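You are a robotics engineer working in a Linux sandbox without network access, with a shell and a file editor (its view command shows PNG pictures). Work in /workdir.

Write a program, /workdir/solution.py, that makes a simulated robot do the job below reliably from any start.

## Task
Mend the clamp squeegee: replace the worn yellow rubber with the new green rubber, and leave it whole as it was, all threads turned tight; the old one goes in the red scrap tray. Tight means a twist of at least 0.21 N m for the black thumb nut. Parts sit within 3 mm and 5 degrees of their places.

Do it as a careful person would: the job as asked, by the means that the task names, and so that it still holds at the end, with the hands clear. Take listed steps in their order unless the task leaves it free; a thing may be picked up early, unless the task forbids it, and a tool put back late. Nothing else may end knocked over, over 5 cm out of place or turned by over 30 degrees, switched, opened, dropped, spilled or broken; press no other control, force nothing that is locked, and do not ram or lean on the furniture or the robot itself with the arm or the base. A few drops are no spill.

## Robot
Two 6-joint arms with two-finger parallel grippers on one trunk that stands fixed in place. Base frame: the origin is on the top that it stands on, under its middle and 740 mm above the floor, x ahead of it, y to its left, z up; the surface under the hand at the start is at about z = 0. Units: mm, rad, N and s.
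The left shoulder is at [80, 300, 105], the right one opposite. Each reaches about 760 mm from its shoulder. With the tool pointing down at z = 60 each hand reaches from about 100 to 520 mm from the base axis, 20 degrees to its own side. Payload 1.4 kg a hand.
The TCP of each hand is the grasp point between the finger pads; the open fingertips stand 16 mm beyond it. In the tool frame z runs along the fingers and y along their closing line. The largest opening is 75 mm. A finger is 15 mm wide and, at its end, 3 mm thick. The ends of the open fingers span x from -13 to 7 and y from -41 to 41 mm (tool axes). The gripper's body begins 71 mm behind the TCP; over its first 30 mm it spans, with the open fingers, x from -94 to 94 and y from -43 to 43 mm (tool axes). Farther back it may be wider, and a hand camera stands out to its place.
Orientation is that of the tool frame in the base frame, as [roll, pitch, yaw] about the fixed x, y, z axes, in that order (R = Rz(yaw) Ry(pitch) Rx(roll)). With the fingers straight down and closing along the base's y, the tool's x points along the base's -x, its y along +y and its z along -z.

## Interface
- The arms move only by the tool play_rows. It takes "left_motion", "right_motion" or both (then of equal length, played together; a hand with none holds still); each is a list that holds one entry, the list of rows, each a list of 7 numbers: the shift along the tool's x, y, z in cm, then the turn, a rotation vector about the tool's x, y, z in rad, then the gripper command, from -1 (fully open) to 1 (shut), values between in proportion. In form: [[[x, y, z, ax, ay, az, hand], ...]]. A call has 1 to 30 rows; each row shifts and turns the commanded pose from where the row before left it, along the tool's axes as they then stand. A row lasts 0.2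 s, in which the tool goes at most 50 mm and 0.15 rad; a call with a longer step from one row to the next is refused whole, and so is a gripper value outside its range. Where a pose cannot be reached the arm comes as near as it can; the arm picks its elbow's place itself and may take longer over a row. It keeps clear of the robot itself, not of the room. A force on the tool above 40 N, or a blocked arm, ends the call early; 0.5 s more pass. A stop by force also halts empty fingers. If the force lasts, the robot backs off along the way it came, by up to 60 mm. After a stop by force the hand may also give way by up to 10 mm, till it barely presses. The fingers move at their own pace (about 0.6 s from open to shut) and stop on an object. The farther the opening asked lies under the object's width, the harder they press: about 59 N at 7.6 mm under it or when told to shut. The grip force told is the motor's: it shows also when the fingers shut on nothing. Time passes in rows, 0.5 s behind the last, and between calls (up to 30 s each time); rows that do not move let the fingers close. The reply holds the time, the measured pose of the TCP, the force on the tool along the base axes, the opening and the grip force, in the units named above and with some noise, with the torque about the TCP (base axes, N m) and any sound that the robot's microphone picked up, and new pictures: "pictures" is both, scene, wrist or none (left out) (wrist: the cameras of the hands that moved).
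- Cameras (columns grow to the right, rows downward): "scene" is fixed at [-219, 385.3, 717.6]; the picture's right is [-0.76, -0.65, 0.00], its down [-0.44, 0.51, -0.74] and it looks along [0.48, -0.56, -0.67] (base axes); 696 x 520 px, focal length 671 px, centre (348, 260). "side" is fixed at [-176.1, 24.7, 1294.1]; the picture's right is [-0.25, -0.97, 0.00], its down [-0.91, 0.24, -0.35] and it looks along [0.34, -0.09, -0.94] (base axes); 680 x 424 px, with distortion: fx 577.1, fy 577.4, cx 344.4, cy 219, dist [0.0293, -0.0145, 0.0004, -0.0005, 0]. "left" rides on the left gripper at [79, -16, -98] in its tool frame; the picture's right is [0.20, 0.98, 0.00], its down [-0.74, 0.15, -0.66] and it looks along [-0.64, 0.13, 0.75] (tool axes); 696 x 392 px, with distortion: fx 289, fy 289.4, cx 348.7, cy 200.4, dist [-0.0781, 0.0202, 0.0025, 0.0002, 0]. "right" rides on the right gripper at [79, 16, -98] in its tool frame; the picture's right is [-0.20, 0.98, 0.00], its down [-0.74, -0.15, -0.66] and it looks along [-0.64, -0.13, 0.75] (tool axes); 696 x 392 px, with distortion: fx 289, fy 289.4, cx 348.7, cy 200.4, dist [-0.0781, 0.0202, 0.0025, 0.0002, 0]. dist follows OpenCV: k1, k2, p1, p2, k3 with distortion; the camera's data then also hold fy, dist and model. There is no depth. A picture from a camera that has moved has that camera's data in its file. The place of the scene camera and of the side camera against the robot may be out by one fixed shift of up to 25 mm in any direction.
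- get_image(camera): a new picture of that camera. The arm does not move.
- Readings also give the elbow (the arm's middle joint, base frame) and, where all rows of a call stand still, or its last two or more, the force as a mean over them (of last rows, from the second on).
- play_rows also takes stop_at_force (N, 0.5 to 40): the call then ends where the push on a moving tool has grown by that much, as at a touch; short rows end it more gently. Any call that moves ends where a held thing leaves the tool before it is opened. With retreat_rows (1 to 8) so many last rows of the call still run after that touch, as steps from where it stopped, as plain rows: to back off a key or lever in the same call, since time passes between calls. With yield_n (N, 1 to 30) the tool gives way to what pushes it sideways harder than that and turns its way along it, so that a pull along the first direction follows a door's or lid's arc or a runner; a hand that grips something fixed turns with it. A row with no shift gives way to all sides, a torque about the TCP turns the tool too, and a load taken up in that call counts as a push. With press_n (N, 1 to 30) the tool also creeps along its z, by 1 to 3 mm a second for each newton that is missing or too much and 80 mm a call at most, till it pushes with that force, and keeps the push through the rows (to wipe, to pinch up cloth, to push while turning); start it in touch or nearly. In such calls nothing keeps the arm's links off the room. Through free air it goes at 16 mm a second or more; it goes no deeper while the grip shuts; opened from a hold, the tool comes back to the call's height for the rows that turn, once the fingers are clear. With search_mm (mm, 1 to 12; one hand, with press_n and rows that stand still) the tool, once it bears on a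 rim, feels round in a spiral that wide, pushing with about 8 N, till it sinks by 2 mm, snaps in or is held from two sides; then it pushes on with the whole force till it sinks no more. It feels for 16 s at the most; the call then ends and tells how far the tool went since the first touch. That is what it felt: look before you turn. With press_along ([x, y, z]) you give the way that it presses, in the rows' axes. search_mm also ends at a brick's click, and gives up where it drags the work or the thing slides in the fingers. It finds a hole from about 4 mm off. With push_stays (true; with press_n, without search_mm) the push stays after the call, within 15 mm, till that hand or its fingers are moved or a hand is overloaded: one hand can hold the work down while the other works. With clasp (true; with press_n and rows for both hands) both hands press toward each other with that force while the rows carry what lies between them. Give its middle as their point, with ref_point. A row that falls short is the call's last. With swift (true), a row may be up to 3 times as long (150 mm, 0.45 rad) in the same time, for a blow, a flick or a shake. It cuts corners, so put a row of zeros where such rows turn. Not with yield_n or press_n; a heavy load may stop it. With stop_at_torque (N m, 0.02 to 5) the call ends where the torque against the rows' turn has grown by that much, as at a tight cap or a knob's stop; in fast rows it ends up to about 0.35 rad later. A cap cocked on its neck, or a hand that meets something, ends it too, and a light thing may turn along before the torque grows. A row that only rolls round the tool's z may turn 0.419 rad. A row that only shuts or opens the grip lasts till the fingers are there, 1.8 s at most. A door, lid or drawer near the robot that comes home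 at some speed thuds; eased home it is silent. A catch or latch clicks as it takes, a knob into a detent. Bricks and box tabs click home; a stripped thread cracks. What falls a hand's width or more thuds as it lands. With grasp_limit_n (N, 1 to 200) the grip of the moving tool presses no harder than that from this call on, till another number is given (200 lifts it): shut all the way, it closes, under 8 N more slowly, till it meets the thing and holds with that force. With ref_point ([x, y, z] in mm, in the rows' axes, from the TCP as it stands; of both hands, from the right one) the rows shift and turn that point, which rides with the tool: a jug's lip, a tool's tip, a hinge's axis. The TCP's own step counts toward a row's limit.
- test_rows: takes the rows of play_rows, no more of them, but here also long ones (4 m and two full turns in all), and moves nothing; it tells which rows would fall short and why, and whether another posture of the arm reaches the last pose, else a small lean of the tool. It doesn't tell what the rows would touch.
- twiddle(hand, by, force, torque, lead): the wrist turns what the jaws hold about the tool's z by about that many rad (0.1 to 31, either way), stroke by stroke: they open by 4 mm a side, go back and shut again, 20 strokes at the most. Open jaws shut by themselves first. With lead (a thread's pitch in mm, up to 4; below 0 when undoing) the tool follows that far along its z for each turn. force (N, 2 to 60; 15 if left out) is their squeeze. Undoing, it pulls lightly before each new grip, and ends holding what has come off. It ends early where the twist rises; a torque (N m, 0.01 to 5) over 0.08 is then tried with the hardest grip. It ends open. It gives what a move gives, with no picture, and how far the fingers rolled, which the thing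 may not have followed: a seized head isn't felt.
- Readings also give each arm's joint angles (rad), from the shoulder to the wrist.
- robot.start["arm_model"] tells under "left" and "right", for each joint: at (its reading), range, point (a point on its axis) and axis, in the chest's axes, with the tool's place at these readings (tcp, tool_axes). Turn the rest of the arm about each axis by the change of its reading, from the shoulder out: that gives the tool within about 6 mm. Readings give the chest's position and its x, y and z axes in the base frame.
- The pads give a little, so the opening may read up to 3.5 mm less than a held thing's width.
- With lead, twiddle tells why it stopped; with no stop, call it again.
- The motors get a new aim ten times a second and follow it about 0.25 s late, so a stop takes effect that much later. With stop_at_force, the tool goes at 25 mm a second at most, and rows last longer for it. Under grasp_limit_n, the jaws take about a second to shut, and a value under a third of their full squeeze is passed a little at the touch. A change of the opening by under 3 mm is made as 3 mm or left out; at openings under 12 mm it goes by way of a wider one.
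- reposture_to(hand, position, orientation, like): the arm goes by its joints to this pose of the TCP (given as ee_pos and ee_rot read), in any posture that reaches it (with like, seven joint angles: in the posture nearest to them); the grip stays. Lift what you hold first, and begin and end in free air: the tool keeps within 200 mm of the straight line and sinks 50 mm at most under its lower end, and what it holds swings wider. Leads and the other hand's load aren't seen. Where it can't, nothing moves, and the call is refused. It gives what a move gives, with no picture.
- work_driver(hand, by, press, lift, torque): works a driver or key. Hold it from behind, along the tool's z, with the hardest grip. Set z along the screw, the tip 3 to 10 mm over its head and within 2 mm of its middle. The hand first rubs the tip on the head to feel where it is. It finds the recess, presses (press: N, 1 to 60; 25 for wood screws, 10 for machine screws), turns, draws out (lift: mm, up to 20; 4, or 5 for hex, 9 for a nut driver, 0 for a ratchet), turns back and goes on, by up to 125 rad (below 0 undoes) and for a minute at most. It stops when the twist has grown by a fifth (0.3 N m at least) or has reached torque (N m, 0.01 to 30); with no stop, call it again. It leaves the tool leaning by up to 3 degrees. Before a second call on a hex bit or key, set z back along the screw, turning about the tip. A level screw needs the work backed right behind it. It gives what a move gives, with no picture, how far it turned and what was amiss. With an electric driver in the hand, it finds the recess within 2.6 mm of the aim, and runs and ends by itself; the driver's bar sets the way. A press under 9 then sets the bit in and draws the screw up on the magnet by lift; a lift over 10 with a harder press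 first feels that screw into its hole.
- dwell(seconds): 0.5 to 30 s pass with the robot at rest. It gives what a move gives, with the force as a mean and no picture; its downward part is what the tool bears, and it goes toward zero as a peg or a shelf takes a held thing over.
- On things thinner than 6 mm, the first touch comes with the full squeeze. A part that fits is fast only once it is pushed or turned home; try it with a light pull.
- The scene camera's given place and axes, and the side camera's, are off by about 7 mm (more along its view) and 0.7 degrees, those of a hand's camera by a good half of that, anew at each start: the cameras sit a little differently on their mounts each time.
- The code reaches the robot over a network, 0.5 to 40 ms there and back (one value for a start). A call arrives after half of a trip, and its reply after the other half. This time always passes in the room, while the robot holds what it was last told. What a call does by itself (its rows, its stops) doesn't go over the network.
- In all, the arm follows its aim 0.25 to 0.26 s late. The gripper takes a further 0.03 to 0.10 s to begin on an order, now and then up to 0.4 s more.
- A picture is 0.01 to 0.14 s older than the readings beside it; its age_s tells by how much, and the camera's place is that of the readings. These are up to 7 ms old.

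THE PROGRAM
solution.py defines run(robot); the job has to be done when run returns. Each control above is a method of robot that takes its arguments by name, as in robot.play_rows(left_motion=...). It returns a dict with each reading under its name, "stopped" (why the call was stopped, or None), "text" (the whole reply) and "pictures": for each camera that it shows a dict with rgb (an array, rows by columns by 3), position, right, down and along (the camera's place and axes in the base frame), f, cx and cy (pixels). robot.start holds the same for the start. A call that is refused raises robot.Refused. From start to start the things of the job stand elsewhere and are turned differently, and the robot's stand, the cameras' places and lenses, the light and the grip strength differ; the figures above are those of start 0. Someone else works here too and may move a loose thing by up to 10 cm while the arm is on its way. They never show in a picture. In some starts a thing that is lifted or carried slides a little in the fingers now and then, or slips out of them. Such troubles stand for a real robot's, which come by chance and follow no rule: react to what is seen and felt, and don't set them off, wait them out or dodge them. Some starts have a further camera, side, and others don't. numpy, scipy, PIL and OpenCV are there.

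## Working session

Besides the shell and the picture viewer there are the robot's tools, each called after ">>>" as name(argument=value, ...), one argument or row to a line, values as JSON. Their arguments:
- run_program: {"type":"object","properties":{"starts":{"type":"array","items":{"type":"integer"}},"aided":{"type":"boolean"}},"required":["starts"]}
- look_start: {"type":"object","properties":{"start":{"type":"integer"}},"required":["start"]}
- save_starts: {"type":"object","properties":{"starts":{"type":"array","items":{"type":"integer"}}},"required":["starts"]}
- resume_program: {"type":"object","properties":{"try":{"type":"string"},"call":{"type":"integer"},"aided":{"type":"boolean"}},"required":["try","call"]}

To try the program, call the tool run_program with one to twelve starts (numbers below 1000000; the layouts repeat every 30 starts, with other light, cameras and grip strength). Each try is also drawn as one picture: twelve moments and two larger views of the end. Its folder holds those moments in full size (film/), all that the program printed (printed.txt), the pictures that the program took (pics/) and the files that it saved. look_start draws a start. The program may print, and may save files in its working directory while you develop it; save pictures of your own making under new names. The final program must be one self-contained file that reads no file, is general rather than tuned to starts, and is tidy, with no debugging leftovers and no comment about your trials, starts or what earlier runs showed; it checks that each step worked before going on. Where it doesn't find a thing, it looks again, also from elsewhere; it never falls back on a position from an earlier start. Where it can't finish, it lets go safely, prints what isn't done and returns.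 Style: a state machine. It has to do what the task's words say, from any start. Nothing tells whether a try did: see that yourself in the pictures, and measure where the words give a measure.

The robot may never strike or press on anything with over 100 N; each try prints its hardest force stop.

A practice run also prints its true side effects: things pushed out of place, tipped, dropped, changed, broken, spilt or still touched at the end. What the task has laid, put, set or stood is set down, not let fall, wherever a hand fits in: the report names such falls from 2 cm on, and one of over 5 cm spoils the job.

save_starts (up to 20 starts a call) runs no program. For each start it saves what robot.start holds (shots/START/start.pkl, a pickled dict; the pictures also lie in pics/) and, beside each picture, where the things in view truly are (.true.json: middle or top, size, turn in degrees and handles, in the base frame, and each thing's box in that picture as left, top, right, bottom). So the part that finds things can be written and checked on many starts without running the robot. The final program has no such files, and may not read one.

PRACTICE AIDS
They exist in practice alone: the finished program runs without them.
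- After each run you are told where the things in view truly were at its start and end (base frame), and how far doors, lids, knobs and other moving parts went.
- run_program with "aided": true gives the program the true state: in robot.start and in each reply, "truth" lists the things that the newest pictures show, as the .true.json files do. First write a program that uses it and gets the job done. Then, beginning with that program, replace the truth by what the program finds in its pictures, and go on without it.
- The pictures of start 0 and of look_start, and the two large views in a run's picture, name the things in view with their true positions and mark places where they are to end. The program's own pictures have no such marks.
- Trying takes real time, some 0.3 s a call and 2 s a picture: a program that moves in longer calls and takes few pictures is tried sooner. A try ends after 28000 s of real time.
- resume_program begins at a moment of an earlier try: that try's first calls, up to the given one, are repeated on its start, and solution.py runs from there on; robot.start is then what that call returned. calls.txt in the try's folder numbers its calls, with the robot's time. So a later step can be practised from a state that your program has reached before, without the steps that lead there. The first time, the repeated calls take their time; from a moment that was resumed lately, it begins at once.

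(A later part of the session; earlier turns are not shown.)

```bash
cd /workdir && sed -n 1200,1600p solution.py
```

```text
        thing.doubt, thing.match, thing.lost = self.doubt, self.match, False


def best_first(trials):
    """The trials, best first, with the most promising also tried nudged."""
    ranked = sorted(trials, key=lambda trial: -trial.merit)
    if ranked[0].match < 0.9:
        ranked += [trial.nudged() for trial in ranked[:6]]
    return sorted(ranked, key=lambda trial: -trial.merit)


def leading_places(trials):
    places = [trial.place for trial in trials[:30]]
    return [place for k, place in enumerate(places) if not count_near(place, places[:k])][:10]


class Search:
    """The hunt for a thing, in every posture and all over the board, through one picture after the other."""

    def __init__(self, scene, thing):
        self.scene, self.thing = scene, thing
        self.sights, self.leads, self.best = [], [thing.pose], None

    def guesses(self):
        """Poses in which it would rest under the patches that look like it in the latest picture."""
        thing, is_nut = self.thing, isinstance(self.thing, Nut)
        yaws = [0] if is_nut else np.arctan2(-thing.pose[0, 1], thing.pose[1, 1]) + np.arange(-90, 90, 3) * DEG
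        tried = [(nut.place() @ nut.middle, 20) for nut in self.scene.nuts if is_nut and nut is not thing and not nut.lost]
        for height, mark in product((BOARD_TOP, BAR_TOP), thing.marks):
            sights = [(view, at(z=-height) @ camera) for view, camera in self.sights[-1:]]
            for place in spot(sights, [mark], SEARCH_AREA, yaws, 3.0, count=4):
                if all(norm((place - other)[:2, 3]) > radius for other, radius in tried):
                    tried.append((place, 5))
                    floor = self.scene.floor(thing, apply(place, np.array(mark[1]) * 0.4), 1)
                    floor = min(floor, STUD_TOP - 3) if isinstance(thing, Part) else BOARD_TOP
                    for posture in thing.postures:
                        yield thing.resting(place @ posture, *(place @ thing.middle)[:2, 3], floor)

    def fit(self, sights, guesses):
        thing = self.thing
        return best_first(Trial(self.scene, sights, thing, thing.face_up(guess), thing.leeway(guess)) for guess in guesses)

    def add(self, view, camera):
        """Take in one more picture; returns the trial that fits the last three best."""
        view.hide_beyond(camera, SEARCH_AREA)
        self.sights.append((view, camera))
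        trials = self.fit(self.sights[-1:], [*self.leads, *self.guesses()])
        if len(self.sights) > 1:
            trials = self.fit(self.sights[-3:], self.leads + leading_places(trials))
        self.leads, self.best = leading_places(trials), trials[0]
        return self.best

    def is_over(self):
        """Two pictures have to agree; the longer it takes, the poorer a match will do."""
        return len(self.best.matches) > 1 and self.best.match > max(0.55, 0.78 - 0.02 * len(self.sights))


# ---------------------------------------------------------------- looking, picking up, setting down

GAPE = 16.0           # how much wider than a part the fingers open
GAPES = (GAPE, 7.0)   # the second is for a tight spot
CLEAR_HEIGHT = 80.0   # at this height the fingertips pass over everything on the board
BACK = at(z=-22)      # from where the hand goes straight in to grip
OUTLOOKS = {'right': [at(-45, 0, 125, 0.5), at(-70, -190, 130, 0.0), at(-110, 60, 135, 1.0), at(-120, -60, 140, 1.6)],
            'left': [at(-75, 210, 125, -1.1), at(-60, 240, 125, -0.2), at(-40, 310, 120, -1.2)]}


def above(arm, place, turns):
    """Outlooks over a place, with the wrist turned by so much."""
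    x, y, _ = place[:3, 3]
    outlooks = [at(np.clip(x, -110, -20), y, 125, arm.bearing(place) + turn) for turn in turns]
    return [outlook for outlook in outlooks if arm.reaches(outlook @ DOWN, 8 * DEG)]


class Bench(Scene):
    """The two arms at the board, with the skills that all steps share."""

    def __init__(self, robot):
        super().__init__()
        self.robot = robot
        self.arms = self.right, self.left = Arm(robot, 'right'), Arm(robot, 'left')
        self.blocked = []    # places where a part would not come to rest
        self.misgrips = []   # tool poses at which a part could not be gripped

    # ------------------------------------------------------------ the empty hand

    def use(self, arm):
        """Have the other arm out of the way."""
        self.withdraw(self.left if arm is self.right else self.right)

    def nearest_first(self, thing):
        return sorted(self.arms, key=lambda arm: norm(arm.way_to(thing.pose)))

    def withdraw(self, arm):
        if arm.is_out():
            self.travel(arm, arm.tool(joints=arm.rest))

    def travel(self, arm, goal, **options):
        """Bring the empty hand over a place, clear of everything on the way."""
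        here = arm.aim()
        way_up = [raised(here, CLEAR_HEIGHT)] * 2 if here[2, 3] < CLEAR_HEIGHT - 4 else []
        arm.move(*way_up, raised(goal, CLEAR_HEIGHT), **options)

    # ------------------------------------------------------------ looking

    def look(self, arm):
        """Bring the arm's and the things' places up to date from the hand camera."""
        view = arm.view()
        for thing in self.things:
            if thing.holder:
                thing.unsettle(0.7, 0.7, 1, 0.5)
            elif thing.seen:
                thing.unsettle(0.15, 0, 0, 0.08)
        Update.best(self, arm, view).accept()
        return view

    def find_board(self, arm):
        """Tie an arm to the board: roughly by the colours, then closely by the outlines."""
        marks = [(material, apply(thing.pose, face)) for thing in (self.board, self.handle, self.tray, self.old, self.new)
                 for material, face in thing.marks]
        for number, outlook in enumerate(OUTLOOKS[arm.side][:3] * 2):
            views = [View(picture) for camera, picture in self.robot.start['pictures'].items()
                     if number % 2 or camera in ('left', 'right')]
            rough = spot([(view, view.told_pose) for view in views], marks, (100, 550, -400, 400),
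                         np.arange(-45, 46, 3) * DEG, 6.0)
            if not rough:
                continue
            arm.assume_board(rough[0])
            arm.move(outlook @ DOWN, opening=FULL_OPENING, look=True)
            arm.calibrate_colours()
            if arm.calibrate_mount() < 0.4:
                continue
            view = arm.view()
            for shift in spot([(view, arm.camera())], marks, (-70, 70, -70, 70), np.arange(-10, 11) * DEG, 3.0):
                arm.assume_board(rough[0] @ shift)
            fit = Update(self, arm, view, WIDEST)
            matches = [fit.matches[thing] for thing in (self.board, self.handle, self.old)]
            if min(matches) > FAIR and np.mean(matches) > 0.6:
                return fit.accept()
        raise Setback(f'the {arm.side} hand does not see the squeegee on its board')

    def outlooks(self, search):
        """Arms and places to look from, the nearest first, with closer looks at whatever turns up."""
        last = search.thing.pose
        for arm in self.nearest_first(search.thing):
            for outlook in sorted(above(arm, last, [0]) + OUTLOOKS[arm.side], key=lambda pose: norm((pose - last)[:3, 3])):
                yield arm, outlook
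                if search.best.match > 0.55:
                    yield from product([arm], above(arm, search.best.place, (0.7, -0.7)))

    def find(self, thing):
        search = Search(self, thing)
        for arm, outlook in self.outlooks(search):
            self.use(arm)
            self.travel(arm, outlook @ DOWN, opening=FULL_OPENING, look=True)
            view = self.look(arm)
            if thing.match > GOOD:
                return
            search.add(view, arm.camera())
            if search.is_over():
                return search.best.accept()
        thing.lost = True

    def make_sure_of(self, thing):
        self.find(thing)
        if thing.lost:
            raise Setback('is nowhere to be seen', thing)

    def track(self, arm, thing):
        """Take a look with an eye on one thing; tells whether it shows about where it was."""
        if arm.load and not arm.grips():
            raise Setback('is not in the fingers', arm.load)
        (self.handle if thing in self.riders() else thing).unsettle(0.8, 0, 0, 0.4)
        sights = [(self.look(arm), arm.camera())]
        leeway = (3, 3, 5, 2) if thing.holder else (3, 0.3, 0.2, 3)

        def refit(*guesses):
            return best_first(Trial(self, sights, thing, guess, leeway) for guess in guesses)[0]

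        if thing in self.nuts and thing.match < SURE and not self.on_studs(thing):
            same, other = refit(thing.place()), refit(thing.flipped())
            if other.match > max(SURE, same.match + 0.1) and other.merit > 1.5 * same.merit:
                other.accept()
                raise Setback(f'the {thing.name} is the other way up')
        if thing.match < GOOD:
            best = refit(*arm.tool() @ thing.slides()) if thing.holder else refit(thing.pose)
            if best.match > max(0.6, thing.match + 0.1):
                best.accept()
        return thing.seen

    def watch(self, arm, thing):
        """Insist on seeing a thing, but make do with a poor sight of it where that was a false alarm before."""
        if not self.track(arm, thing) and (thing.lost or not count_near(thing.pose, thing.alarms)):
            thing.alarms.append(thing.pose)
            raise Setback('is not where it was', thing)

    def align(self, arm, thing, goal, tolerance):
        """Move and look in turns until the tool stands at `goal()`, which follows the thing."""
        for _ in range(5):
            arm.move(goal(), step=8, settle=True, look=True)
            if (arm.tool() - goal())[2, 3] > 5 and arm.force[2] > 3:
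                raise Setback('is hemmed in', thing)
            self.watch(arm, thing)
            way = (arm.tool() - goal())[:3, 3]
            miss = max(norm(way[:2]), abs(way[2]) / 2, 60 * abs(yaw_of(arm.tool() @ inv(goal()))))
            if miss < tolerance:
                return
        if miss > tolerance + 2:
            raise Setback('cannot be lined up with', thing)

    def squeegee_rises(self, arm):
        """Whether the arm bears more than a part weighs, and its camera shows the handle off the board."""
        if arm.force[2] > -3:
            return False
        doubt = self.handle.doubt
        self.handle.unsettle(0, 3, 2.5, 0)
        fit = Update.best(self, arm, arm.view())
        self.handle.doubt = doubt
        return apply(fit.poses(fit.change)[self.handle], Strip.holes)[:, 2].max() > 3.5

    # ------------------------------------------------------------ picking up

    def clearance(self, part, grasps, gape):
        """How much room the open hand has with each of these grasps on the part as it lies."""
        points = np.array([apply(part.pose @ grasp, hand_points(part.span(grasp) + gape)) for grasp in grasps])
        return np.minimum(self.room(part, points), points[..., 2].min(1) - min(part.bottom(), BOARD_TOP))

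    def pinch_more(self, part, grasps):
        """Which of these grasps would have something else between the fingertips as well."""
        ends = np.array([apply(part.pose @ grasp, fingers(np.array([0, 7, 13]), part.span(grasp))) for grasp in grasps])
        return self.room(part, np.linspace(ends[:, 0], ends[:, 1], 41, axis=1)) < -1

    def grasp_for(self, arm, part, goal):
        """The best way for the arm to hold the part where it lies, and if possible at its goal as well."""
        costs, grasps = map(np.array, zip(*part.grasps()))
        costs += 12 * self.pinch_more(part, grasps)
        for gape in GAPES:
            costs += np.maximum(0, 1.5 - self.clearance(part, grasps, gape))
        for k, tool in enumerate(part.pose @ grasps):
            costs[k] += 0.1 * abs(arm.heading(tool) - arm.bearing(tool)) + 3 * count_near(tool, self.misgrips)

        def is_within_reach(grasp):
            return arm.reaches(part.pose @ grasp) and arm.reaches(raised(part.pose @ grasp @ BACK, CLEAR_HEIGHT), 0.3)

        within_reach = islice(filter(is_within_reach, grasps[np.argsort(costs)]), 4)
        return max(within_reach, key=lambda grasp: isinstance(part, Nut) or arm.reaches(goal @ grasp), default=None)

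    def is_trapped(self, part):
        """Whether it lies down in the handle's groove, and the fingers have failed to get round it there."""
        x, y, z = apply(inv(self.handle.pose) @ part.pose, part.corners).T
        failures = sum(part.distance(tool[None, :3, 3]) < 15 for tool in self.misgrips)
        return failures > 1 and abs(x - GROOVE).max() < 28 and abs(y.mean()) < 100 and z.min() < RUBBER_TOP - 2

    def shove(self, part):
        """Push a part along the groove with the shut fingers, until it stands out at an end where there is room."""
        arm, handle = self.right, self.handle
        ys = apply(inv(handle.pose) @ part.pose, part.corners)[:, 1]

        def in_groove(y):
            return handle.pose @ at(GROOVE, y - 4, PLATE_TOP + 20, np.pi / 2) @ DOWN

        for goal in (-130, -100, 130, -70):
            way, shift = np.sign(goal), goal - ys.mean()
            rear, front = np.array([ys.min(), ys.max()])[::way]
            start, end = rear - 25 * way, rear + shift - 10 * way
            beyond = apply(handle.pose, rectangle(GROOVE - 18, GROOVE + 18, 115 * way, front + shift, 0))
            if (way * shift > 20 and abs(start) < 145 and self.floor(part, beyond, 5) < PLATE_TOP
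                    and all(arm.reaches(in_groove(y), 8 * DEG) for y in (start, end))):
                self.use(arm)
                self.travel(arm, in_groove(start) @ BACK, opening=0, look=True)
                self.watch(arm, handle)
                self.align(arm, handle, lambda: in_groove(start), 1.5)
                arm.move(in_groove(end), step=5, free=False, stop_at_force=25)
                arm.move(in_groove(end - 8 * way), raised(in_groove(end - 8 * way), CLEAR_HEIGHT), step=8)
                self.jostle()
                part.pose = handle.pose @ at(y=shift) @ inv(handle.pose) @ part.pose
                raise Setback('had to be pushed out of the groove', part)

    def pick(self, arm, part, grasp):
        """Grip a part where it lies, with the fingers opened no wider than there is room for."""
        if part.lost:
            raise Setback('is nowhere to be seen', part)
        if self.is_trapped(part):
            self.shove(part)
        gape = max(GAPES, key=lambda gape: min(1, *self.clearance(part, [grasp], gape)) + gape / 9)
        self.misgrips.append(part.pose @ grasp)
        self.use(arm)
        self.travel(arm, part.pose @ grasp @ BACK, opening=part.span(grasp) + gape, look=True)
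        self.watch(arm, part)
        self.align(arm, part, lambda: part.pose @ grasp @ BACK, 2.5)
        self.align(arm, part, lambda: part.pose @ grasp, 1.3)
        arm.grip(0, look=True, grasp_limit_n=part.squeeze)
        if part in self.nuts and arm.width > part.span(grasp) + 1.8:
            raise Setback('is not alone in the fingers', part)
        self.take(arm, part)
        self.watch(arm, part)
        self.misgrips.pop()

    def fetch(self, part, goal):
        """Pick a part up with an arm that can bring it to the goal."""
        for arm in self.nearest_first(part):
            grasp = self.grasp_for(arm, part, goal)
            if grasp is not None:
                self.pick(arm, part, grasp)
                return arm
        raise Setback('is out of reach', part)

    def take(self, arm, part):
        part.pose, part.holder, arm.load = inv(arm.tool()) @ part.pose, arm, part
        part.unsettle(1, 0.5, 1, 1)
        part.conform(arm.width)
        arm.unsure += 10
        self.jostle()

    def lift(self, arm, height):
        """Draw the held part straight up until all of it is above that height."""
        part, start = arm.load, arm.aim()
        for _ in range(4):
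            if part.bottom() >= height:
                return arm.resync()
            arm.move(at(z=height - part.bottom() + 5) @ raised(arm.aim(), arm.tool()[2, 3]), step=3, free=False, look=True)
            self.track(arm, part)
            if height > STUD_TOP and self.squeegee_rises(arm):
                arm.move(start, step=3, free=False)
                raise Setback('takes the handle along', part)
        raise Setback('does not come up', part)

    # ------------------------------------------------------------ setting down

    def carry(self, arm, goal):
        """Carry the held part to above its goal, never higher than what lies beneath calls for."""
        part = arm.load
        self.lift(arm, self.floor(part, apply(part.place(), part.corners), 8) + 3)
        tools = [arm.aim(), *arm.between(arm.aim(), goal @ inv(part.pose), 10, 0.08)]
        bodies = [apply(tool @ part.pose, part.corners) for tool in tools]
        least = STUD_TOP if max(tilt_of(tool @ DOWN) for tool in tools) > 0.25 else RUBBER_TOP - 4
        floors = ndimage.maximum_filter1d([max(least, self.floor(part, body, 8)) for body in bodies], 3)
        heights = (floors - 10 * abs(np.subtract.outer(*[np.arange(len(floors))] * 2))).max(axis=1) + 9
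        arm.move(*[at(z=height - body[:, 2].min()) @ tool for height, body, tool in zip(heights, bodies, tools)], look=True)
        self.track(arm, part)

    def set_down(self, arm, goal):
        """Lower the held part until it rests at its goal, and let go."""
        part = arm.load
        overhang, body = arm.overhang(goal), apply(goal, part.corners)
        tool = at(z=overhang) @ goal @ inv(part.pose)
        arm.move(at(z=7) @ tool, step=6, free=False)
        for press in (3, 7):
            arm.move(at(z=-press) @ tool, step=2.5, free=False, look=True)
            self.track(arm, part)
            if (apply(part.place(), part.corners) - body)[:, 2].mean() < overhang + 2.5:
                return self.release(arm, body[:, 2].min())
        self.blocked.append(goal)
        raise Setback('does not come to rest', part)

    def unload(self, arm):
        part = arm.load
        part.pose, part.holder, arm.load = part.place(), None, None
        part.doubt, part.lost = part.spread(1.5, 0, 0, 1), True
        part.conform(np.inf)
        arm.unsure += 10
        self.jostle()
        return part

    def release(self, arm, height):
        """Open, rise, and see how the part has come to lie on a floor of that height."""
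        part = self.unload(arm)
        part.pose = at(*part.pose[:2, 3], height, yaw_of(part.pose))
        part.doubt = part.spread(1.5, 0, 0, 1)
        if self.on_studs(part):
            part.pose, part.doubt = self.handle.pose @ at(0, part.stud, height), part.spread(0.4, 0, 0, 0.3)
        arm.grip(arm.width + GAPE)
        if abs(arm.aim()[2, 1]) > 0.2:   # the part leans on the lower finger, which has to slide out
            arm.move(arm.aim() @ at(z=-35), step=3)
        self.travel(arm, at(*arm.aim()[:3, 3], arm.heading(arm.aim())) @ DOWN, step=10, look=True)
        self.look(arm)
        if part.match < GOOD:
            self.make_sure_of(part)

    def is_free(self, part, place, margin):
        """Whether the part has that much room on the board round a place where it has not failed to rest."""
        body = apply(place, part.corners)
        return (over_board(body, 8).all() and all(norm((place - other)[:2, 3]) > 40 for other in self.blocked)
                and self.floor(part, body, margin) < BOARD_TOP + 1)

    def free_place(self, arm):
        """Where to lay the load aside: near its parking, and so that the right hand can take it again."""
        part, hand = arm.load, hand_points(arm.width + GAPE)
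        is_nut = isinstance(part, Nut)
        shifts = product(range(-120, 181, 15), range(-330, 331, 15), [0] if is_nut else range(-150, 181, 30))
        for (margin, ready), (x, y, turn) in product(((18, True), (8, True), (8, False)), sorted(shifts, key=norm)):
            place = at(x, y) @ part.parking @ at(yaw=turn * DEG)
            if not (self.right.is_handy(place) and self.is_free(part, place, margin)):
                continue
            if ready and part is self.new and not self.right.reaches(place @ part.grasp):
                continue
            for goal in part.set_on(place):
                if arm.reaches_with_load(goal) and self.room(part, apply(goal @ inv(part.pose), hand)) > 5:
                    return goal
        raise Setback(f'there is no room for the {part.name}')
```

```bash
cd /workdir && sed -n 1600,1969p solution.py
```

```text
    def park(self, part):
        """Lay a part on a free place of the board, minding what has been moved there meanwhile."""
        arm = part.holder or self.fetch(part, part.parking)
        for _ in range(3):
            goal = self.free_place(arm)
            self.carry(arm, goal)
            for thing in self.things:
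                if thing.lost and isinstance(thing, Part) and not thing.holder:
                    trial = Search(self, thing).add(arm.view(), arm.camera())
                    if trial.match > GOOD:
                        trial.accept()
            if self.is_free(part, goal, 4):
                break
        self.set_down(arm, goal)
        self.blocked.clear()


# ---------------------------------------------------------------- the job

LEAD = 1 / (2 * np.pi)   # how far the studs' thread moves a nut per radian
HALF_STROKE = 1.65       # the wrist turns a nut from this far on one side of its middle to the other
NUT_OPENING = 40.0
TWIST_WANTED, TWIST_ENOUGH = 0.35, 0.27   # N m; both leave a margin over the 0.21 asked for
FEELERS = [(0, 0), (0, -2), (0, 2), (1.7, -1), (-1.7, 1), (1.7, 1), (-1.7, -1), (0, -4), (0, 4)]   # round a stud
MOST_SETBACKS = 12       # in any one state


class State(Enum):
    SURVEY = 'find the squeegee'
    UNDO_RIGHT_NUT = 'take off the right nut'
    UNDO_LEFT_NUT = 'take off the left nut'
    REMOVE_BAR = 'lift off the clamp bar'
    SCRAP_OLD = 'lay the worn rubber in the scrap tray'
    FIT_NEW = 'put the new rubber on the studs'
    FIT_BAR = 'put the clamp bar back'
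    START_RIGHT_NUT = 'start the right nut'
    START_LEFT_NUT = 'start the left nut'
    TIGHTEN_LEFT_NUT = 'tighten the left nut'
    TIGHTEN_RIGHT_NUT = 'tighten the right nut'
    INSPECT = 'check the mended squeegee'
    DONE = 'done'
    RECOVER = 'empty the hands'
    GIVE_UP = 'let go and report'
    FAILED = 'failed'


STEPS = list(State)[:list(State).index(State.DONE) + 1]


class Job(Bench):
    """The state machine. Each step starts from where the things are, so it can be tried again."""

    def __init__(self, robot):
        super().__init__(robot)
        self.state = self.interrupted = State.SURVEY
        self.setbacks = dict.fromkeys(State, 0)

    def step(self):
        right_nut, left_nut = self.nuts
        action, *arguments = {
            State.SURVEY: (self.survey,),
            State.UNDO_RIGHT_NUT: (self.remove_nut, right_nut),
            State.UNDO_LEFT_NUT: (self.remove_nut, left_nut),
            State.REMOVE_BAR: (self.clear_away, self.bar),
            State.SCRAP_OLD: (self.scrap_old,),
            State.FIT_NEW: (self.fit_strip, self.new, PLATE_TOP),
            State.FIT_BAR: (self.fit_strip, self.bar, RUBBER_TOP),
            State.START_RIGHT_NUT: (self.start_nut, right_nut),
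            State.START_LEFT_NUT: (self.start_nut, left_nut),
            State.TIGHTEN_LEFT_NUT: (self.tighten_nut, left_nut),
            State.TIGHTEN_RIGHT_NUT: (self.tighten_nut, right_nut),
            State.INSPECT: (self.inspect,),
            State.RECOVER: (self.recover,),
            State.GIVE_UP: (self.give_up,)}[self.state]
        try:
            if self.state in STEPS:
                self.interrupted = self.state
                self.find_lost_things()
            self.state = action(*arguments) or STEPS[STEPS.index(self.state) + 1]
        except (Setback, self.robot.Refused) as setback:
            print(f'Setback ({self.state.value}): {setback}')
            if getattr(setback, 'thing', None):
                setback.thing.lost = True
            self.setbacks[self.interrupted] += 1
            self.state = State.RECOVER if self.setbacks[self.interrupted] <= MOST_SETBACKS else State.GIVE_UP

    # ------------------------------------------------------------ setbacks

    def find_lost_things(self):
        for thing in self.things:
            if thing.lost and thing is not self.board and self.state is not State.SURVEY:
                self.find(thing)

    def open_and_rise(self, arm):
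        """Let go where the hand is, after lowering its load onto whatever lies beneath."""
        part = arm.load
        if part:
            gap = part.bottom() - self.floor(part, apply(part.place(), part.corners), 1)
            if arm.grips() and gap > 0:
                arm.move(at(z=-gap) @ arm.tool(), step=4, free=False)
            self.unload(arm)
        if arm.width < NUT_OPENING - 2 or arm.opening == 0:
            arm.grip(max(NUT_OPENING, arm.width + GAPE))
        if arm.width < arm.opening - 3:   # spread in a gap, the fingers would lift its walls
            arm.grip(max(0, arm.width - 8))
        self.jostle()
        for _ in range(3):
            arm.unsure += 100
            arm.move(raised(arm.tool(), CLEAR_HEIGHT), step=8, settle=True)
            if arm.tool()[2, 3] > CLEAR_HEIGHT - 6:
                return
        raise Setback(f'the {arm.side} hand does not come free')

    def empty_hand(self, arm):
        if arm.load and arm.grips() and not self.on_studs(arm.load):
            with suppress(Setback):
                return self.park(arm.load)
        if arm.is_out():
            self.open_and_rise(arm)

    def recover(self):
        for arm in self.arms:
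            self.empty_hand(arm)
        return self.interrupted

    def give_up(self):
        for arm, action in product(self.arms, (self.empty_hand, self.open_and_rise, self.withdraw)):
            try:
                action(arm)
            except (Setback, self.robot.Refused) as setback:
                print(f'Setback ({self.state.value}): {setback}')
        print('Not done: ' + '; '.join(state.value for state in STEPS[STEPS.index(self.interrupted):-1]))
        return State.FAILED

    # ------------------------------------------------------------ turning nuts

    def over_nut(self, nut, turn):
        return at(*nut.pose[:3, 3], self.right.bearing(nut.pose) + turn) @ nut.grasp

    def reach_nut(self, nut):
        """Bring the open fingers round a nut on its stud."""
        arm = self.right
        self.use(arm)
        self.travel(arm, self.over_nut(nut, 0), opening=NUT_OPENING + 4, look=True)
        nut.unsettle(0.3, 1, 0, 0)
        self.watch(arm, nut)
        self.align(arm, nut, lambda: self.over_nut(nut, 0), 1.1)

    def grip_nut(self, nut, turn, look):
        """Open, wind the wrist back to that turn and grip the nut anew."""
        arm = self.right
        arm.grip(NUT_OPENING)
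        arm.move(*[self.over_nut(nut, share * turn) for share in (0, 0.5, 1)], turn=0.36, swift=True, free=False, look=look)
        if look:
            self.jostle()
            nut.unsettle(0, 0.5, 0, 0)
            self.watch(arm, nut)
        off = (arm.tool() - self.over_nut(nut, turn))[:3, 3]
        if (norm(off) if look else -off[2]) > 2.2:   # any lower, and the fingers might grip the bar
            self.align(arm, nut, lambda: self.over_nut(nut, turn), 1.1)
        arm.grip(0, grasp_limit_n=nut.squeeze)
        if abs(arm.width - nut.span(nut.grasp)) > 3:
            raise Setback('is not in the fingers', nut)

    def turn_nut(self, nut, angle, rate, **options):
        """Turn the gripped nut about its axis, following the thread; tells why it stopped early, if so."""
        arm = self.right
        grasp = inv(nut.pose) if nut.holder else nut.grasp
        arc = [arm.aim() @ inv(grasp) @ at(z=LEAD * turn, yaw=turn) @ grasp
               for turn in np.linspace(0, angle, 2 + int(abs(angle) / rate))[1:]]
        return arm.move(*arc, turn=0.4, swift=True, free=False, rest=2, **options)

    def comes_off(self):
        """Pull at the gripped nut, too lightly to lift the squeegee; tells whether it followed alone."""
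        arm = self.right
        height = arm.tool()[2, 3]
        start = at(z=height - arm.aim()[2, 3]) @ arm.aim()
        arm.move(at(z=8) @ start, free=False, rest=2)
        if arm.tool()[2, 3] > height + 4.2:
            arm.move(at(z=12) @ start, free=False, look=True)
            if not self.squeegee_rises(arm):
                return True
        arm.move(start, step=5, free=False)
        return False

    def unscrew(self, nut):
        arm = self.right
        self.reach_nut(nut)
        for stroke in range(20):
            self.grip_nut(nut, -HALF_STROKE, look=stroke % 3 == 2)
            self.turn_nut(nut, 2 * HALF_STROKE, 0.3)
            nut.pose[2, 3] = min(nut.pose[2, 3] + LEAD * 2 * HALF_STROKE, STUD_TOP - 2)
            if nut.pose[2, 3] > BAR_TOP + 4:
                on_stud = nut.pose
                nut.pose = at(*(arm.tool() @ inv(nut.grasp))[:2, 3], on_stud[2, 3])
                self.take(arm, nut)
                if self.comes_off():
                    return
                self.unload(arm)
                nut.pose, nut.doubt = on_stud, nut.spread(0.3, 0.5, 0, 0)
        raise Setback('does not come off', nut)

    def wrench(self, nut, idle):
        """Tighten in small steps until the twist suffices or the fingers slip; returns the most felt."""
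        arm, felt, most = self.right, [0.0, 0.0], 0.0
        self.grip_nut(nut, 0.7, look=False)
        for _ in range(24):
            self.turn_nut(nut, -0.06, 0.1)
            felt.append(arm.twist - idle)
            most = max(most, np.median(felt[-3:]))
            if most >= TWIST_WANTED or norm((arm.aim() - arm.tool())[:2, 3]) > 4:
                break
        return most

    # ------------------------------------------------------------ taking apart

    def survey(self):
        for arm in (self.left, self.right):
            self.use(arm)
            self.find_board(arm)

    def clear_away(self, part):
        """Lay a part aside unless it is out of the way of the work on the handle already."""
        work = footprint(apply(self.handle.pose, rectangle(-45, 100, -110, 110, 0)), 1)
        if part.holder or cv2.intersectConvexConvex(work, footprint(apply(part.pose, part.corners), 1))[0] > 0:
            self.park(part)

    def remove_nut(self, nut):
        if self.on_studs(nut):
            self.unscrew(nut)
        if nut.holder or not nut.lost:   # one that has fallen out of sight may show once the bar is off
            self.clear_away(nut)

    def in_tray(self, part):
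        corners = apply(inv(self.tray.pose) @ part.pose, part.corners)
        return not part.lost and bool((abs(corners) < [53, 123, 20]).all())

    def scrap_old(self):
        arm, old, tray = self.right, self.old, self.tray
        self.make_sure_of(tray)
        if self.in_tray(old):
            return
        places = [old.resting(tray.pose @ at(yaw=yaw), *apply(tray.pose, (0, 0, TRAY_FLOOR))) for yaw in (0, np.pi)]
        self.pick_to_fit(old, places[0])
        goal = max((goal for place in places for goal in old.set_on(place)), key=arm.reaches_with_load)
        self.carry(arm, goal)
        if tray.lost or not arm.reaches_with_load(goal):
            raise Setback('is not under the hand', tray)
        self.set_down(arm, goal)
        if not self.in_tray(old):
            raise Setback('does not lie in the tray', old)

    # ------------------------------------------------------------ putting together

    def seated(self, part, height):
        return not part.lost and self.on_studs(part) and apply(part.place(), part.holes)[:, 2].max() < height + 2.5

    def pick_to_fit(self, part, goal):
        """Take a part in the right hand as its goal needs it, after laying it down anew as often as needed."""
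        arm = self.right
        for _ in range(5):
            if part is self.bar and np.cos(yaw_of(part.pose @ part.grasp @ DOWN) - arm.bearing(part.pose)) < -0.3:
                part.pose = part.pose @ at(yaw=np.pi)   # its ends are alike
            grasp = self.grasp_for(arm, part, goal) if arm.is_handy(part.pose) else None
            if grasp is not None and (part is self.old or part.can_be_fitted_with(grasp)):
                return self.pick(arm, part, grasp)
            self.park(part)
        raise Setback('cannot be gripped for fitting', part)

    def thread_strip(self, part):
        """Bring the held rubber or bar onto both studs, feeling round for them where it misses."""
        arm = self.right
        self.carry(arm, self.handle.pose @ at(-45, -35))   # from here the plate's corner shows
        self.watch(arm, self.handle)
        self.carry(arm, self.handle.pose)
        for x, y in FEELERS:
            self.align(arm, part, lambda: self.handle.pose @ at(x, y, STUD_TOP + 5) @ inv(part.pose), 0.7)
            arm.move(self.handle.pose @ at(x, y, STUD_TOP - 7) @ inv(part.pose), step=1.5, free=False, look=True)
            self.watch(arm, part)
            if self.seated(part, STUD_TOP - 5):
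                return
            self.lift(arm, STUD_TOP + 1)
        raise Setback('does not go on the studs', part)

    def fit_strip(self, part, height):
        """Thread the rubber or the bar onto the studs and lower it to its seat."""
        arm = self.right
        if self.seated(part, height):
            return
        for other in (*self.nuts, self.bar):
            if other is not part:
                self.clear_away(other)
        self.pick_to_fit(part, self.handle.pose @ at(z=height))
        if not self.on_studs(part):
            self.thread_strip(part)
        for shake in (False, True):
            arm.move(self.handle.pose @ at(z=height - 4) @ inv(part.pose), step=2, settle=shake, free=False, look=True)
            self.jostle()
            self.watch(arm, part)
            if self.seated(part, height + 2):
                self.release(arm, height)
                break
        else:
            self.lift(arm, STUD_TOP + 2)
        if part.holder or not self.seated(part, height):
            raise Setback('does not reach its seat', part)

    def start_nut(self, nut):
        """Set a nut on its stud and turn it until the thread holds it."""
        arm = self.right

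        def over(x, y, z, turn=HALF_STROKE):
            place = self.handle.pose @ at(x, nut.stud + y, z)
            return at(*place[:3, 3], arm.bearing(place) + turn + yaw_of(DOWN @ nut.pose)) @ inv(nut.pose)

        if self.on_studs(nut):
            return
        self.pick_to_fit(nut, self.handle.pose)
        for x, y in FEELERS[:7]:
            if tilt_of(DOWN @ nut.pose) > 12 * DEG:
                raise Setback('is askew in the fingers', nut)
            self.carry(arm, over(x, y, STUD_TOP, 0) @ nut.pose)
            arm.move(over(x, y, STUD_TOP + 6))
            self.align(arm, nut, lambda: over(x, y, STUD_TOP + 4), 0.8)
            arm.move(over(x, y, STUD_TOP - 6), step=1.5, free=False)
            self.turn_nut(nut, -2 * HALF_STROKE, 0.2, look=True)
            self.jostle()
            self.watch(arm, nut)
            if not self.comes_off():
                return self.release(arm, min(nut.bottom(), STUD_TOP - 2))
        raise Setback('does not take the thread', nut)

    def tighten_nut(self, nut):
        """Run a nut down in long strokes until it bears, then turn it on slowly by the twist felt."""
        arm, idle = self.right, [0.0]
        self.start_nut(nut)
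        self.reach_nut(nut)
        for stroke in range(22):
            self.grip_nut(nut, HALF_STROKE, look=stroke % 3 == 2)
            rate = 0.3 if nut.pose[2, 3] > BAR_TOP + 1.8 else 0.15
            stopped = self.turn_nut(nut, -2 * HALF_STROKE, rate, stop_at_torque=0.2)
            nut.pose = raised(at(z=-LEAD * 2 * HALF_STROKE) @ nut.pose, BAR_TOP)
            if not stopped:
                idle.append(arm.twist)
                continue
            self.open_and_rise(arm)
            self.reach_nut(nut)
            twist = self.wrench(nut, np.median(idle)) if self.seated(nut, BAR_TOP) else 0
            if twist >= TWIST_ENOUGH:
                print(f'The {nut.name} is tight at {twist:.2f} N m.')
                return self.open_and_rise(arm)
        raise Setback('does not get tight', nut)

    def inspect(self):
        for part, height in ((self.new, PLATE_TOP), (self.bar, RUBBER_TOP), *[(nut, BAR_TOP) for nut in self.nuts]):
            self.make_sure_of(part)
            if not self.seated(part, height):
                raise Setback('is not in its place', part)
        self.make_sure_of(self.old)
        self.scrap_old()
        for arm in self.arms:
            self.withdraw(arm)
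        print('The squeegee is mended.')


def run(robot):
    job = Job(robot)
    while job.state not in (State.DONE, State.FAILED):
        job.step()
```

>>> run_program(
  starts=[158,159,160,161,162,163,164,165,166,167],
)

```text
start 158: the program ran to its end; ended at 847 s after 454 calls; force stops 0; side effects: none; picture: runs/039_start158/film.png
truly, at the start (base frame, mm): new green rubber middle [331.0, 189.0, 22.0], turned 2.0 degrees; clamp bar middle [363.0, -135.0, 32.0], turned -88.0 degrees; black thumb nut middle [361.0, -75.0, 46.0], turned -88.0 degrees; black thumb nut middle [365.0, -195.0, 46.0], turned -88.0 degrees; worn yellow rubber middle [353.0, -135.0, 21.0], turned -88.0 degrees; red scrap tray top [353.0, -405.0, 13.0], turned 2.0 degrees; red scrap tray middle [353.0, -405.0, 20.0], turned 2.0 degrees; squeegee handle middle [401.0, -133.0, 28.0], turned -88.0 degrees; squeegee board middle [343.0, -135.0, 9.0], turned -88.0 degrees; squeegee leaflet middle [608.0, -150.0, 133.0], turned -85.0 degrees
truly, at the end (base frame, mm): new green rubber middle [354.0, -134.0, 21.0], turned -88.0 degrees; clamp bar middle [363.0, -134.0, 32.0], turned -88.0 degrees; black thumb nut middle [361.0, -74.0, 46.0], turned -10.0 degrees; black thumb nut middle [365.0, -194.0, 46.0], turned -11.0 degrees; worn yellow rubber middle [352.0, -405.0, 18.0], turned -178.0 degrees; red scrap tray top [353.0, -405.0, 13.0], turned 2.0 degrees; red scrap tray middle [353.0, -405.0, 20.0], turned 2.0 degrees; squeegee handle middle [400.0, -133.0, 28.0], turned -89.0 degrees; squeegee board middle [343.0, -135.0, 9.0], turned -88.0 degrees; squeegee leaflet middle [608.0, -150.0, 133.0], turned -85.0 degrees
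The left nut is tight at 0.38 N m.
The right nut is tight at 0.43 N m.
The squeegee is mended.

start 159: the program ran to its end; ended at 839 s after 456 calls; force stops 0; side effects: none; picture: runs/039_start159/film.png
truly, at the start (base frame, mm): new green rubber middle [291.0, 209.0, 22.0], turned 4.0 degrees; clamp bar middle [334.0, -114.0, 32.0], turned -86.0 degrees; black thumb nut middle [330.0, -54.0, 46.0], turned -86.0 degrees; black thumb nut middle [338.0, -174.0, 46.0], turned -86.0 degrees; worn yellow rubber middle [324.0, -115.0, 21.0], turned -86.0 degrees; red scrap tray top [333.0, -385.0, 13.0], turned 4.0 degrees; red scrap tray middle [333.0, -385.0, 20.0], turned 4.0 degrees; squeegee handle middle [371.0, -111.0, 28.0], turned -86.0 degrees; squeegee board middle [314.0, -116.0, 9.0], turned -86.0 degrees; squeegee leaflet middle [578.0, -2.0, 133.0], turned -90.0 degrees
truly, at the end (base frame, mm): new green rubber middle [324.0, -114.0, 21.0], turned -86.0 degrees; clamp bar middle [334.0, -114.0, 32.0], turned -86.0 degrees; black thumb nut middle [329.0, -54.0, 46.0], turned -6.0 degrees; black thumb nut middle [337.0, -174.0, 46.0], turned -13.0 degrees; worn yellow rubber middle [333.0, -386.0, 18.0], turned -176.0 degrees; red scrap tray top [333.0, -385.0, 13.0], turned 4.0 degrees; red scrap tray middle [333.0, -385.0, 20.0], turned 4.0 degrees; squeegee handle middle [371.0, -111.0, 28.0], turned -86.0 degrees; squeegee board middle [314.0, -116.0, 9.0], turned -86.0 degrees; squeegee leaflet middle [578.0, -2.0, 133.0], turned -90.0 degrees
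The left nut is tight at 0.37 N m.
The right nut is tight at 0.42 N m.
The squeegee is mended.

start 160: the program ran to its end; ended at 830 s after 457 calls; force stops 0; side effects: none; picture: runs/039_start160/film.png
truly, at the start (base frame, mm): new green rubber middle [260.0, 222.0, 22.0], turned 5.0 degrees; clamp bar middle [305.0, -100.0, 32.0], turned -85.0 degrees; black thumb nut middle [301.0, -40.0, 46.0], turned -85.0 degrees; black thumb nut middle [310.0, -160.0, 46.0], turned -85.0 degrees; worn yellow rubber middle [295.0, -101.0, 21.0], turned -85.0 degrees; red scrap tray top [307.0, -371.0, 13.0], turned 5.0 degrees; red scrap tray middle [307.0, -371.0, 20.0], turned 5.0 degrees; squeegee handle middle [343.0, -97.0, 28.0], turned -85.0 degrees; squeegee board middle [285.0, -102.0, 9.0], turned -85.0 degrees; squeegee leaflet middle [556.0, -84.0, 133.0], turned -88.0 degrees
truly, at the end (base frame, mm): new green rubber middle [296.0, -101.0, 21.0], turned -86.0 degrees; clamp bar middle [306.0, -100.0, 32.0], turned -86.0 degrees; black thumb nut middle [301.0, -41.0, 46.0], turned -13.0 degrees; black thumb nut middle [309.0, -160.0, 46.0], turned -15.0 degrees; worn yellow rubber middle [307.0, -373.0, 18.0], turned -176.0 degrees; red scrap tray top [307.0, -371.0, 13.0], turned 5.0 degrees; red scrap tray middle [307.0, -371.0, 20.0], turned 5.0 degrees; squeegee handle middle [343.0, -98.0, 28.0], turned -86.0 degrees; squeegee board middle [285.0, -102.0, 9.0], turned -85.0 degrees; squeegee leaflet middle [556.0, -84.0, 133.0], turned -88.0 degrees
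The left nut is tight at 0.47 N m.
The right nut is tight at 0.37 N m.
The squeegee is mended.

start 161: the program ran to its end; ended at 905 s after 479 calls; force stops 0; side effects: none; picture: runs/039_start161/film.png
truly, at the start (base frame, mm): new green rubber middle [311.0, 245.0, 22.0], turned 6.0 degrees; clamp bar middle [366.0, -76.0, 32.0], turned -84.0 degrees; black thumb nut middle [359.0, -16.0, 46.0], turned -84.0 degrees; black thumb nut middle [372.0, -136.0, 46.0], turned -84.0 degrees; worn yellow rubber middle [356.0, -77.0, 21.0], turned -84.0 degrees; red scrap tray top [374.0, -347.0, 13.0], turned 6.0 degrees; red scrap tray middle [374.0, -347.0, 20.0], turned 6.0 degrees; squeegee handle middle [403.0, -72.0, 28.0], turned -84.0 degrees; squeegee board middle [346.0, -78.0, 9.0], turned -84.0 degrees; squeegee leaflet middle [616.0, -77.0, 133.0], turned -87.0 degrees
truly, at the end (base frame, mm): new green rubber middle [356.0, -75.0, 21.0], turned -85.0 degrees; clamp bar middle [366.0, -74.0, 32.0], turned -84.0 degrees; black thumb nut middle [360.0, -15.0, 46.0], turned 0.0 degrees; black thumb nut middle [371.0, -134.0, 46.0], turned -2.0 degrees; worn yellow rubber middle [374.0, -347.0, 18.0], turned -174.0 degrees; red scrap tray top [374.0, -347.0, 13.0], turned 6.0 degrees; red scrap tray middle [374.0, -347.0, 20.0], turned 6.0 degrees; squeegee handle middle [403.0, -71.0, 28.0], turned -85.0 degrees; squeegee board middle [346.0, -78.0, 9.0], turned -84.0 degrees; squeegee leaflet middle [616.0, -77.0, 133.0], turned -87.0 degrees
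Setback (start the right nut): the right nut is not where it was
The left nut is tight at 0.38 N m.
The right nut is tight at 0.36 N m.
The squeegee is mended.

start 162: the program ran to its end; ended at 838 s after 457 calls; force stops 0; side effects: none; picture: runs/039_start162/film.png
truly, at the start (base frame, mm): new green rubber middle [262.0, 221.0, 22.0], turned 6.0 degrees; clamp bar middle [314.0, -101.0, 32.0], turned -84.0 degrees; black thumb nut middle [308.0, -41.0, 46.0], turned -84.0 degrees; black thumb nut middle [320.0, -161.0, 46.0], turned -84.0 degrees; worn yellow rubber middle [304.0, -102.0, 21.0], turned -84.0 degrees; red scrap tray top [320.0, -372.0, 13.0], turned 6.0 degrees; red scrap tray middle [320.0, -372.0, 20.0], turned 6.0 degrees; squeegee handle middle [351.0, -97.0, 28.0], turned -84.0 degrees; squeegee board middle [294.0, -103.0, 9.0], turned -84.0 degrees; squeegee leaflet middle [576.0, -57.0, 133.0], turned -85.0 degrees
truly, at the end (base frame, mm): new green rubber middle [304.0, -101.0, 21.0], turned -85.0 degrees; clamp bar middle [314.0, -101.0, 32.0], turned -85.0 degrees; black thumb nut middle [308.0, -41.0, 46.0], turned 3.0 degrees; black thumb nut middle [319.0, -160.0, 46.0], turned -12.0 degrees; worn yellow rubber middle [320.0, -373.0, 18.0], turned -175.0 degrees; red scrap tray top [320.0, -372.0, 13.0], turned 6.0 degrees; red scrap tray middle [320.0, -372.0, 20.0], turned 6.0 degrees; squeegee handle middle [351.0, -97.0, 28.0], turned -85.0 degrees; squeegee board middle [294.0, -103.0, 9.0], turned -84.0 degrees; squeegee leaflet middle [576.0, -57.0, 133.0], turned -85.0 degrees
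The left nut is tight at 0.41 N m.
The right nut is tight at 0.35 N m.
The squeegee is mended.

start 163: the program ran to its end; ended at 828 s after 450 calls; force stops 0; side effects: none; picture: runs/039_start163/film.png
truly, at the start (base frame, mm): new green rubber middle [323.0, 200.0, 22.0], turned -3.0 degrees; clamp bar middle [328.0, -125.0, 32.0], turned -93.0 degrees; black thumb nut middle [331.0, -65.0, 46.0], turned -93.0 degrees; black thumb nut middle [325.0, -185.0, 46.0], turned -93.0 degrees; worn yellow rubber middle [318.0, -125.0, 21.0], turned -93.0 degrees; red scrap tray top [295.0, -394.0, 13.0], turned -3.0 degrees; red scrap tray middle [295.0, -394.0, 20.0], turned -3.0 degrees; squeegee handle middle [365.0, -127.0, 28.0], turned -93.0 degrees; squeegee leaflet middle [585.0, -182.0, 133.0], turned -89.0 degrees; squeegee board middle [308.0, -124.0, 9.0], turned -93.0 degrees
truly, at the end (base frame, mm): new green rubber middle [317.0, -125.0, 21.0], turned -93.0 degrees; clamp bar middle [328.0, -126.0, 32.0], turned -93.0 degrees; black thumb nut middle [330.0, -65.0, 46.0], turned -8.0 degrees; black thumb nut middle [324.0, -185.0, 46.0], turned -12.0 degrees; worn yellow rubber middle [294.0, -395.0, 18.0], turned 177.0 degrees; red scrap tray top [295.0, -394.0, 13.0], turned -3.0 degrees; red scrap tray middle [295.0, -394.0, 20.0], turned -3.0 degrees; squeegee handle middle [365.0, -127.0, 28.0], turned -93.0 degrees; squeegee leaflet middle [585.0, -182.0, 133.0], turned -89.0 degrees; squeegee board middle [308.0, -124.0, 9.0], turned -93.0 degrees
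The left nut is tight at 0.37 N m.
The right nut is tight at 0.42 N m.
The squeegee is mended.

start 164: the program ran to its end; ended at 848 s after 456 calls; force stops 0; side effects: none; picture: runs/039_start164/film.png
truly, at the start (base frame, mm): new green rubber middle [307.0, 221.0, 22.0], turned 2.0 degrees; clamp bar middle [338.0, -103.0, 32.0], turned -88.0 degrees; black thumb nut middle [336.0, -43.0, 46.0], turned -88.0 degrees; black thumb nut middle [340.0, -163.0, 46.0], turned -88.0 degrees; worn yellow rubber middle [328.0, -104.0, 21.0], turned -88.0 degrees; red scrap tray top [328.0, -374.0, 13.0], turned 2.0 degrees; red scrap tray middle [328.0, -374.0, 20.0], turned 2.0 degrees; squeegee handle middle [376.0, -102.0, 28.0], turned -88.0 degrees; squeegee board middle [318.0, -104.0, 9.0], turned -88.0 degrees; squeegee leaflet middle [587.0, -125.0, 133.0], turned -88.0 degrees
truly, at the end (base frame, mm): new green rubber middle [329.0, -103.0, 21.0], turned -88.0 degrees; clamp bar middle [338.0, -102.0, 32.0], turned -88.0 degrees; black thumb nut middle [337.0, -42.0, 46.0], turned -7.0 degrees; black thumb nut middle [340.0, -162.0, 46.0], turned -1.0 degrees; worn yellow rubber middle [329.0, -375.0, 18.0], turned -178.0 degrees; red scrap tray top [328.0, -374.0, 13.0], turned 2.0 degrees; red scrap tray middle [328.0, -374.0, 20.0], turned 2.0 degrees; squeegee handle middle [376.0, -101.0, 28.0], turned -89.0 degrees; squeegee board middle [318.0, -104.0, 9.0], turned -88.0 degrees; squeegee leaflet middle [587.0, -125.0, 133.0], turned -88.0 degrees
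The left nut is tight at 0.35 N m.
The right nut is tight at 0.36 N m.
The squeegee is mended.

start 165: the program ran to its end; ended at 854 s after 455 calls; force stops 0; side effects: none; picture: runs/039_start165/film.png
truly, at the start (base frame, mm): new green rubber middle [302.0, 222.0, 22.0], turned 5.0 degrees; clamp bar middle [348.0, -100.0, 32.0], turned -85.0 degrees; black thumb nut middle [343.0, -40.0, 46.0], turned -85.0 degrees; black thumb nut middle [353.0, -160.0, 46.0], turned -85.0 degrees; worn yellow rubber middle [338.0, -101.0, 21.0], turned -85.0 degrees; red scrap tray top [351.0, -371.0, 13.0], turned 5.0 degrees; red scrap tray middle [351.0, -371.0, 20.0], turned 5.0 degrees; squeegee handle middle [386.0, -97.0, 28.0], turned -85.0 degrees; squeegee board middle [328.0, -102.0, 9.0], turned -85.0 degrees; squeegee leaflet middle [599.0, -101.0, 133.0], turned -90.0 degrees
truly, at the end (base frame, mm): new green rubber middle [339.0, -101.0, 21.0], turned -86.0 degrees; clamp bar middle [349.0, -99.0, 32.0], turned -86.0 degrees; black thumb nut middle [343.0, -39.0, 46.0], turned 2.0 degrees; black thumb nut middle [352.0, -159.0, 46.0], turned -9.0 degrees; worn yellow rubber middle [350.0, -373.0, 18.0], turned -175.0 degrees; red scrap tray top [351.0, -371.0, 13.0], turned 5.0 degrees; red scrap tray middle [351.0, -371.0, 20.0], turned 5.0 degrees; squeegee handle middle [385.0, -96.0, 28.0], turned -86.0 degrees; squeegee board middle [328.0, -102.0, 9.0], turned -85.0 degrees; squeegee leaflet middle [599.0, -101.0, 133.0], turned -90.0 degrees
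The left nut is tight at 0.35 N m.
The right nut is tight at 0.36 N m.
The squeegee is mended.

start 166: the program ran to its end; ended at 1113 s after 575 calls; force stops 0; side effects: none; picture: runs/039_start166/film.png
truly, at the start (base frame, mm): new green rubber middle [324.0, 234.0, 22.0], turned 3.0 degrees; clamp bar middle [358.0, -90.0, 32.0], turned -87.0 degrees; black thumb nut middle [355.0, -30.0, 46.0], turned -87.0 degrees; black thumb nut middle [361.0, -150.0, 46.0], turned -87.0 degrees; worn yellow rubber middle [348.0, -91.0, 21.0], turned -87.0 degrees; red scrap tray top [350.0, -361.0, 13.0], turned 3.0 degrees; red scrap tray middle [350.0, -361.0, 20.0], turned 3.0 degrees; squeegee handle middle [395.0, -89.0, 28.0], turned -87.0 degrees; squeegee board middle [338.0, -91.0, 9.0], turned -87.0 degrees; squeegee leaflet middle [606.0, -103.0, 133.0], turned -91.0 degrees
truly, at the end (base frame, mm): new green rubber middle [348.0, -90.0, 21.0], turned -88.0 degrees; clamp bar middle [358.0, -89.0, 32.0], turned -88.0 degrees; black thumb nut middle [355.0, -30.0, 46.0], turned 2.0 degrees; black thumb nut middle [360.0, -149.0, 46.0], turned 11.0 degrees; worn yellow rubber middle [350.0, -362.0, 18.0], turned -177.0 degrees; red scrap tray top [350.0, -361.0, 13.0], turned 3.0 degrees; red scrap tray middle [350.0, -361.0, 20.0], turned 3.0 degrees; squeegee handle middle [395.0, -88.0, 28.0], turned -88.0 degrees; squeegee board middle [338.0, -91.0, 9.0], turned -87.0 degrees; squeegee leaflet middle [606.0, -103.0, 133.0], turned -91.0 degrees
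Setback (put the new rubber on the studs): the left arm stopped in row 15 (left hand): the held thing left the tool; the commanded pose is now the measured one
Setback (start the right nut): the right nut is not where it was
The left nut is tight at 0.37 N m.
The right nut is tight at 0.47 N m.
The squeegee is mended.

start 167: the program ran to its end; ended at 865 s after 464 calls; force stops 0; side effects: none; picture: runs/039_start167/film.png
truly, at the start (base frame, mm): new green rubber middle [292.0, 199.0, 22.0], turned -2.0 degrees; clamp bar middle [298.0, -127.0, 32.0], turned -92.0 degrees; black thumb nut middle [301.0, -67.0, 46.0], turned -92.0 degrees; black thumb nut middle [296.0, -187.0, 46.0], turned -92.0 degrees; worn yellow rubber middle [288.0, -126.0, 21.0], turned -92.0 degrees; red scrap tray top [267.0, -396.0, 13.0], turned -2.0 degrees; red scrap tray middle [267.0, -396.0, 20.0], turned -2.0 degrees; squeegee handle middle [336.0, -128.0, 28.0], turned -92.0 degrees; squeegee leaflet middle [545.0, -116.0, 133.0], turned -94.0 degrees; squeegee board middle [278.0, -126.0, 9.0], turned -92.0 degrees
truly, at the end (base frame, mm): new green rubber middle [289.0, -127.0, 21.0], turned -92.0 degrees; clamp bar middle [299.0, -127.0, 32.0], turned -93.0 degrees; black thumb nut middle [302.0, -67.0, 46.0], turned -27.0 degrees; black thumb nut middle [296.0, -186.0, 46.0], turned -94.0 degrees; worn yellow rubber middle [267.0, -397.0, 18.0], turned 178.0 degrees; red scrap tray top [267.0, -396.0, 13.0], turned -2.0 degrees; red scrap tray middle [267.0, -396.0, 20.0], turned -2.0 degrees; squeegee handle middle [336.0, -128.0, 28.0], turned -93.0 degrees; squeegee leaflet middle [545.0, -116.0, 133.0], turned -94.0 degrees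; squeegee board middle [278.0, -126.0, 9.0], turned -92.0 degrees
The left nut is tight at 0.47 N m.
The right nut is tight at 0.35 N m.
The squeegee is mended.
```

```bash
cd /workdir && cat dev/src/[a-z]_*.py | cmp - solution.py && echo same; ls runs | tail -12; cat runs/039_start167/printed.txt; tail -70 runs/039_start167/calls.txt | cut -c1-220
```

```text
same
038_start156
038_start157
039_start158
039_start159
039_start160
039_start161
039_start162
039_start163
039_start164
039_start165
039_start166
039_start167
The left nut is tight at 0.47 N m.
The right nut is tight at 0.35 N m.
The squeegee is mended.
395 724.5 s play_rows
396 725.4 s play_rows
397 728.4 s play_rows
398 729.3 s play_rows
399 732.7 s play_rows
400 733.6 s play_rows
401 736.6 s play_rows
402 737.9 s play_rows
403 741.3 s play_rows
404 742.2 s play_rows
405 745.2 s play_rows
406 746.1 s play_rows
407 749.5 s play_rows
408 750.4 s play_rows
409 753.4 s play_rows
410 754.3 s play_rows
411 757.7 s play_rows
412 758.6 s play_rows
413 761.6 s play_rows
414 762.9 s play_rows
415 766.2 s play_rows
416 767.2 s play_rows
417 770.1 s play_rows
418 771.1 s play_rows
419 774.4 s play_rows
420 775.4 s play_rows
421 778.3 s play_rows
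422 779.3 s play_rows
423 782.6 s play_rows
424 783.6 s play_rows
425 786.5 s play_rows
426 789.8 s play_rows
427 793.1 s play_rows
428 794.3 s play_rows
429 799.9 s play_rows
430 800.8 s play_rows
431 803.8 s play_rows
432 804.7 s play_rows
433 810.3 s play_rows
434 811.2 s play_rows
435 814.2 s play_rows
436 815.1 s play_rows
437 820.6 s play_rows
438 821.5 s play_rows
439 824.9 s play_rows
440 828.6 s play_rows
441 832.3 s play_rows
442 835.6 s play_rows
443 838.9 s play_rows
444 840.5 s play_rows
445 841.8 s play_rows
446 842.8 s play_rows
447 843.9 s play_rows
448 845.1 s play_rows
449 846.2 s play_rows
450 847.1 s play_rows
451 850.5 s play_rows
452 850.5 s test_rows
453 852.1 s play_rows
454 852.4 s test_rows
455 853.4 s play_rows
456 853.7 s test_rows
457 855.1 s play_rows
458 855.5 s test_rows
459 857.2 s play_rows
460 857.6 s test_rows
461 861.1 s play_rows
462 861.4 s test_rows
463 862.4 s play_rows
464 864.8 s play_rows
```

View /workdir/runs/039_start167/film.png

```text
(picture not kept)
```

View /workdir/runs/039_start166/film.png

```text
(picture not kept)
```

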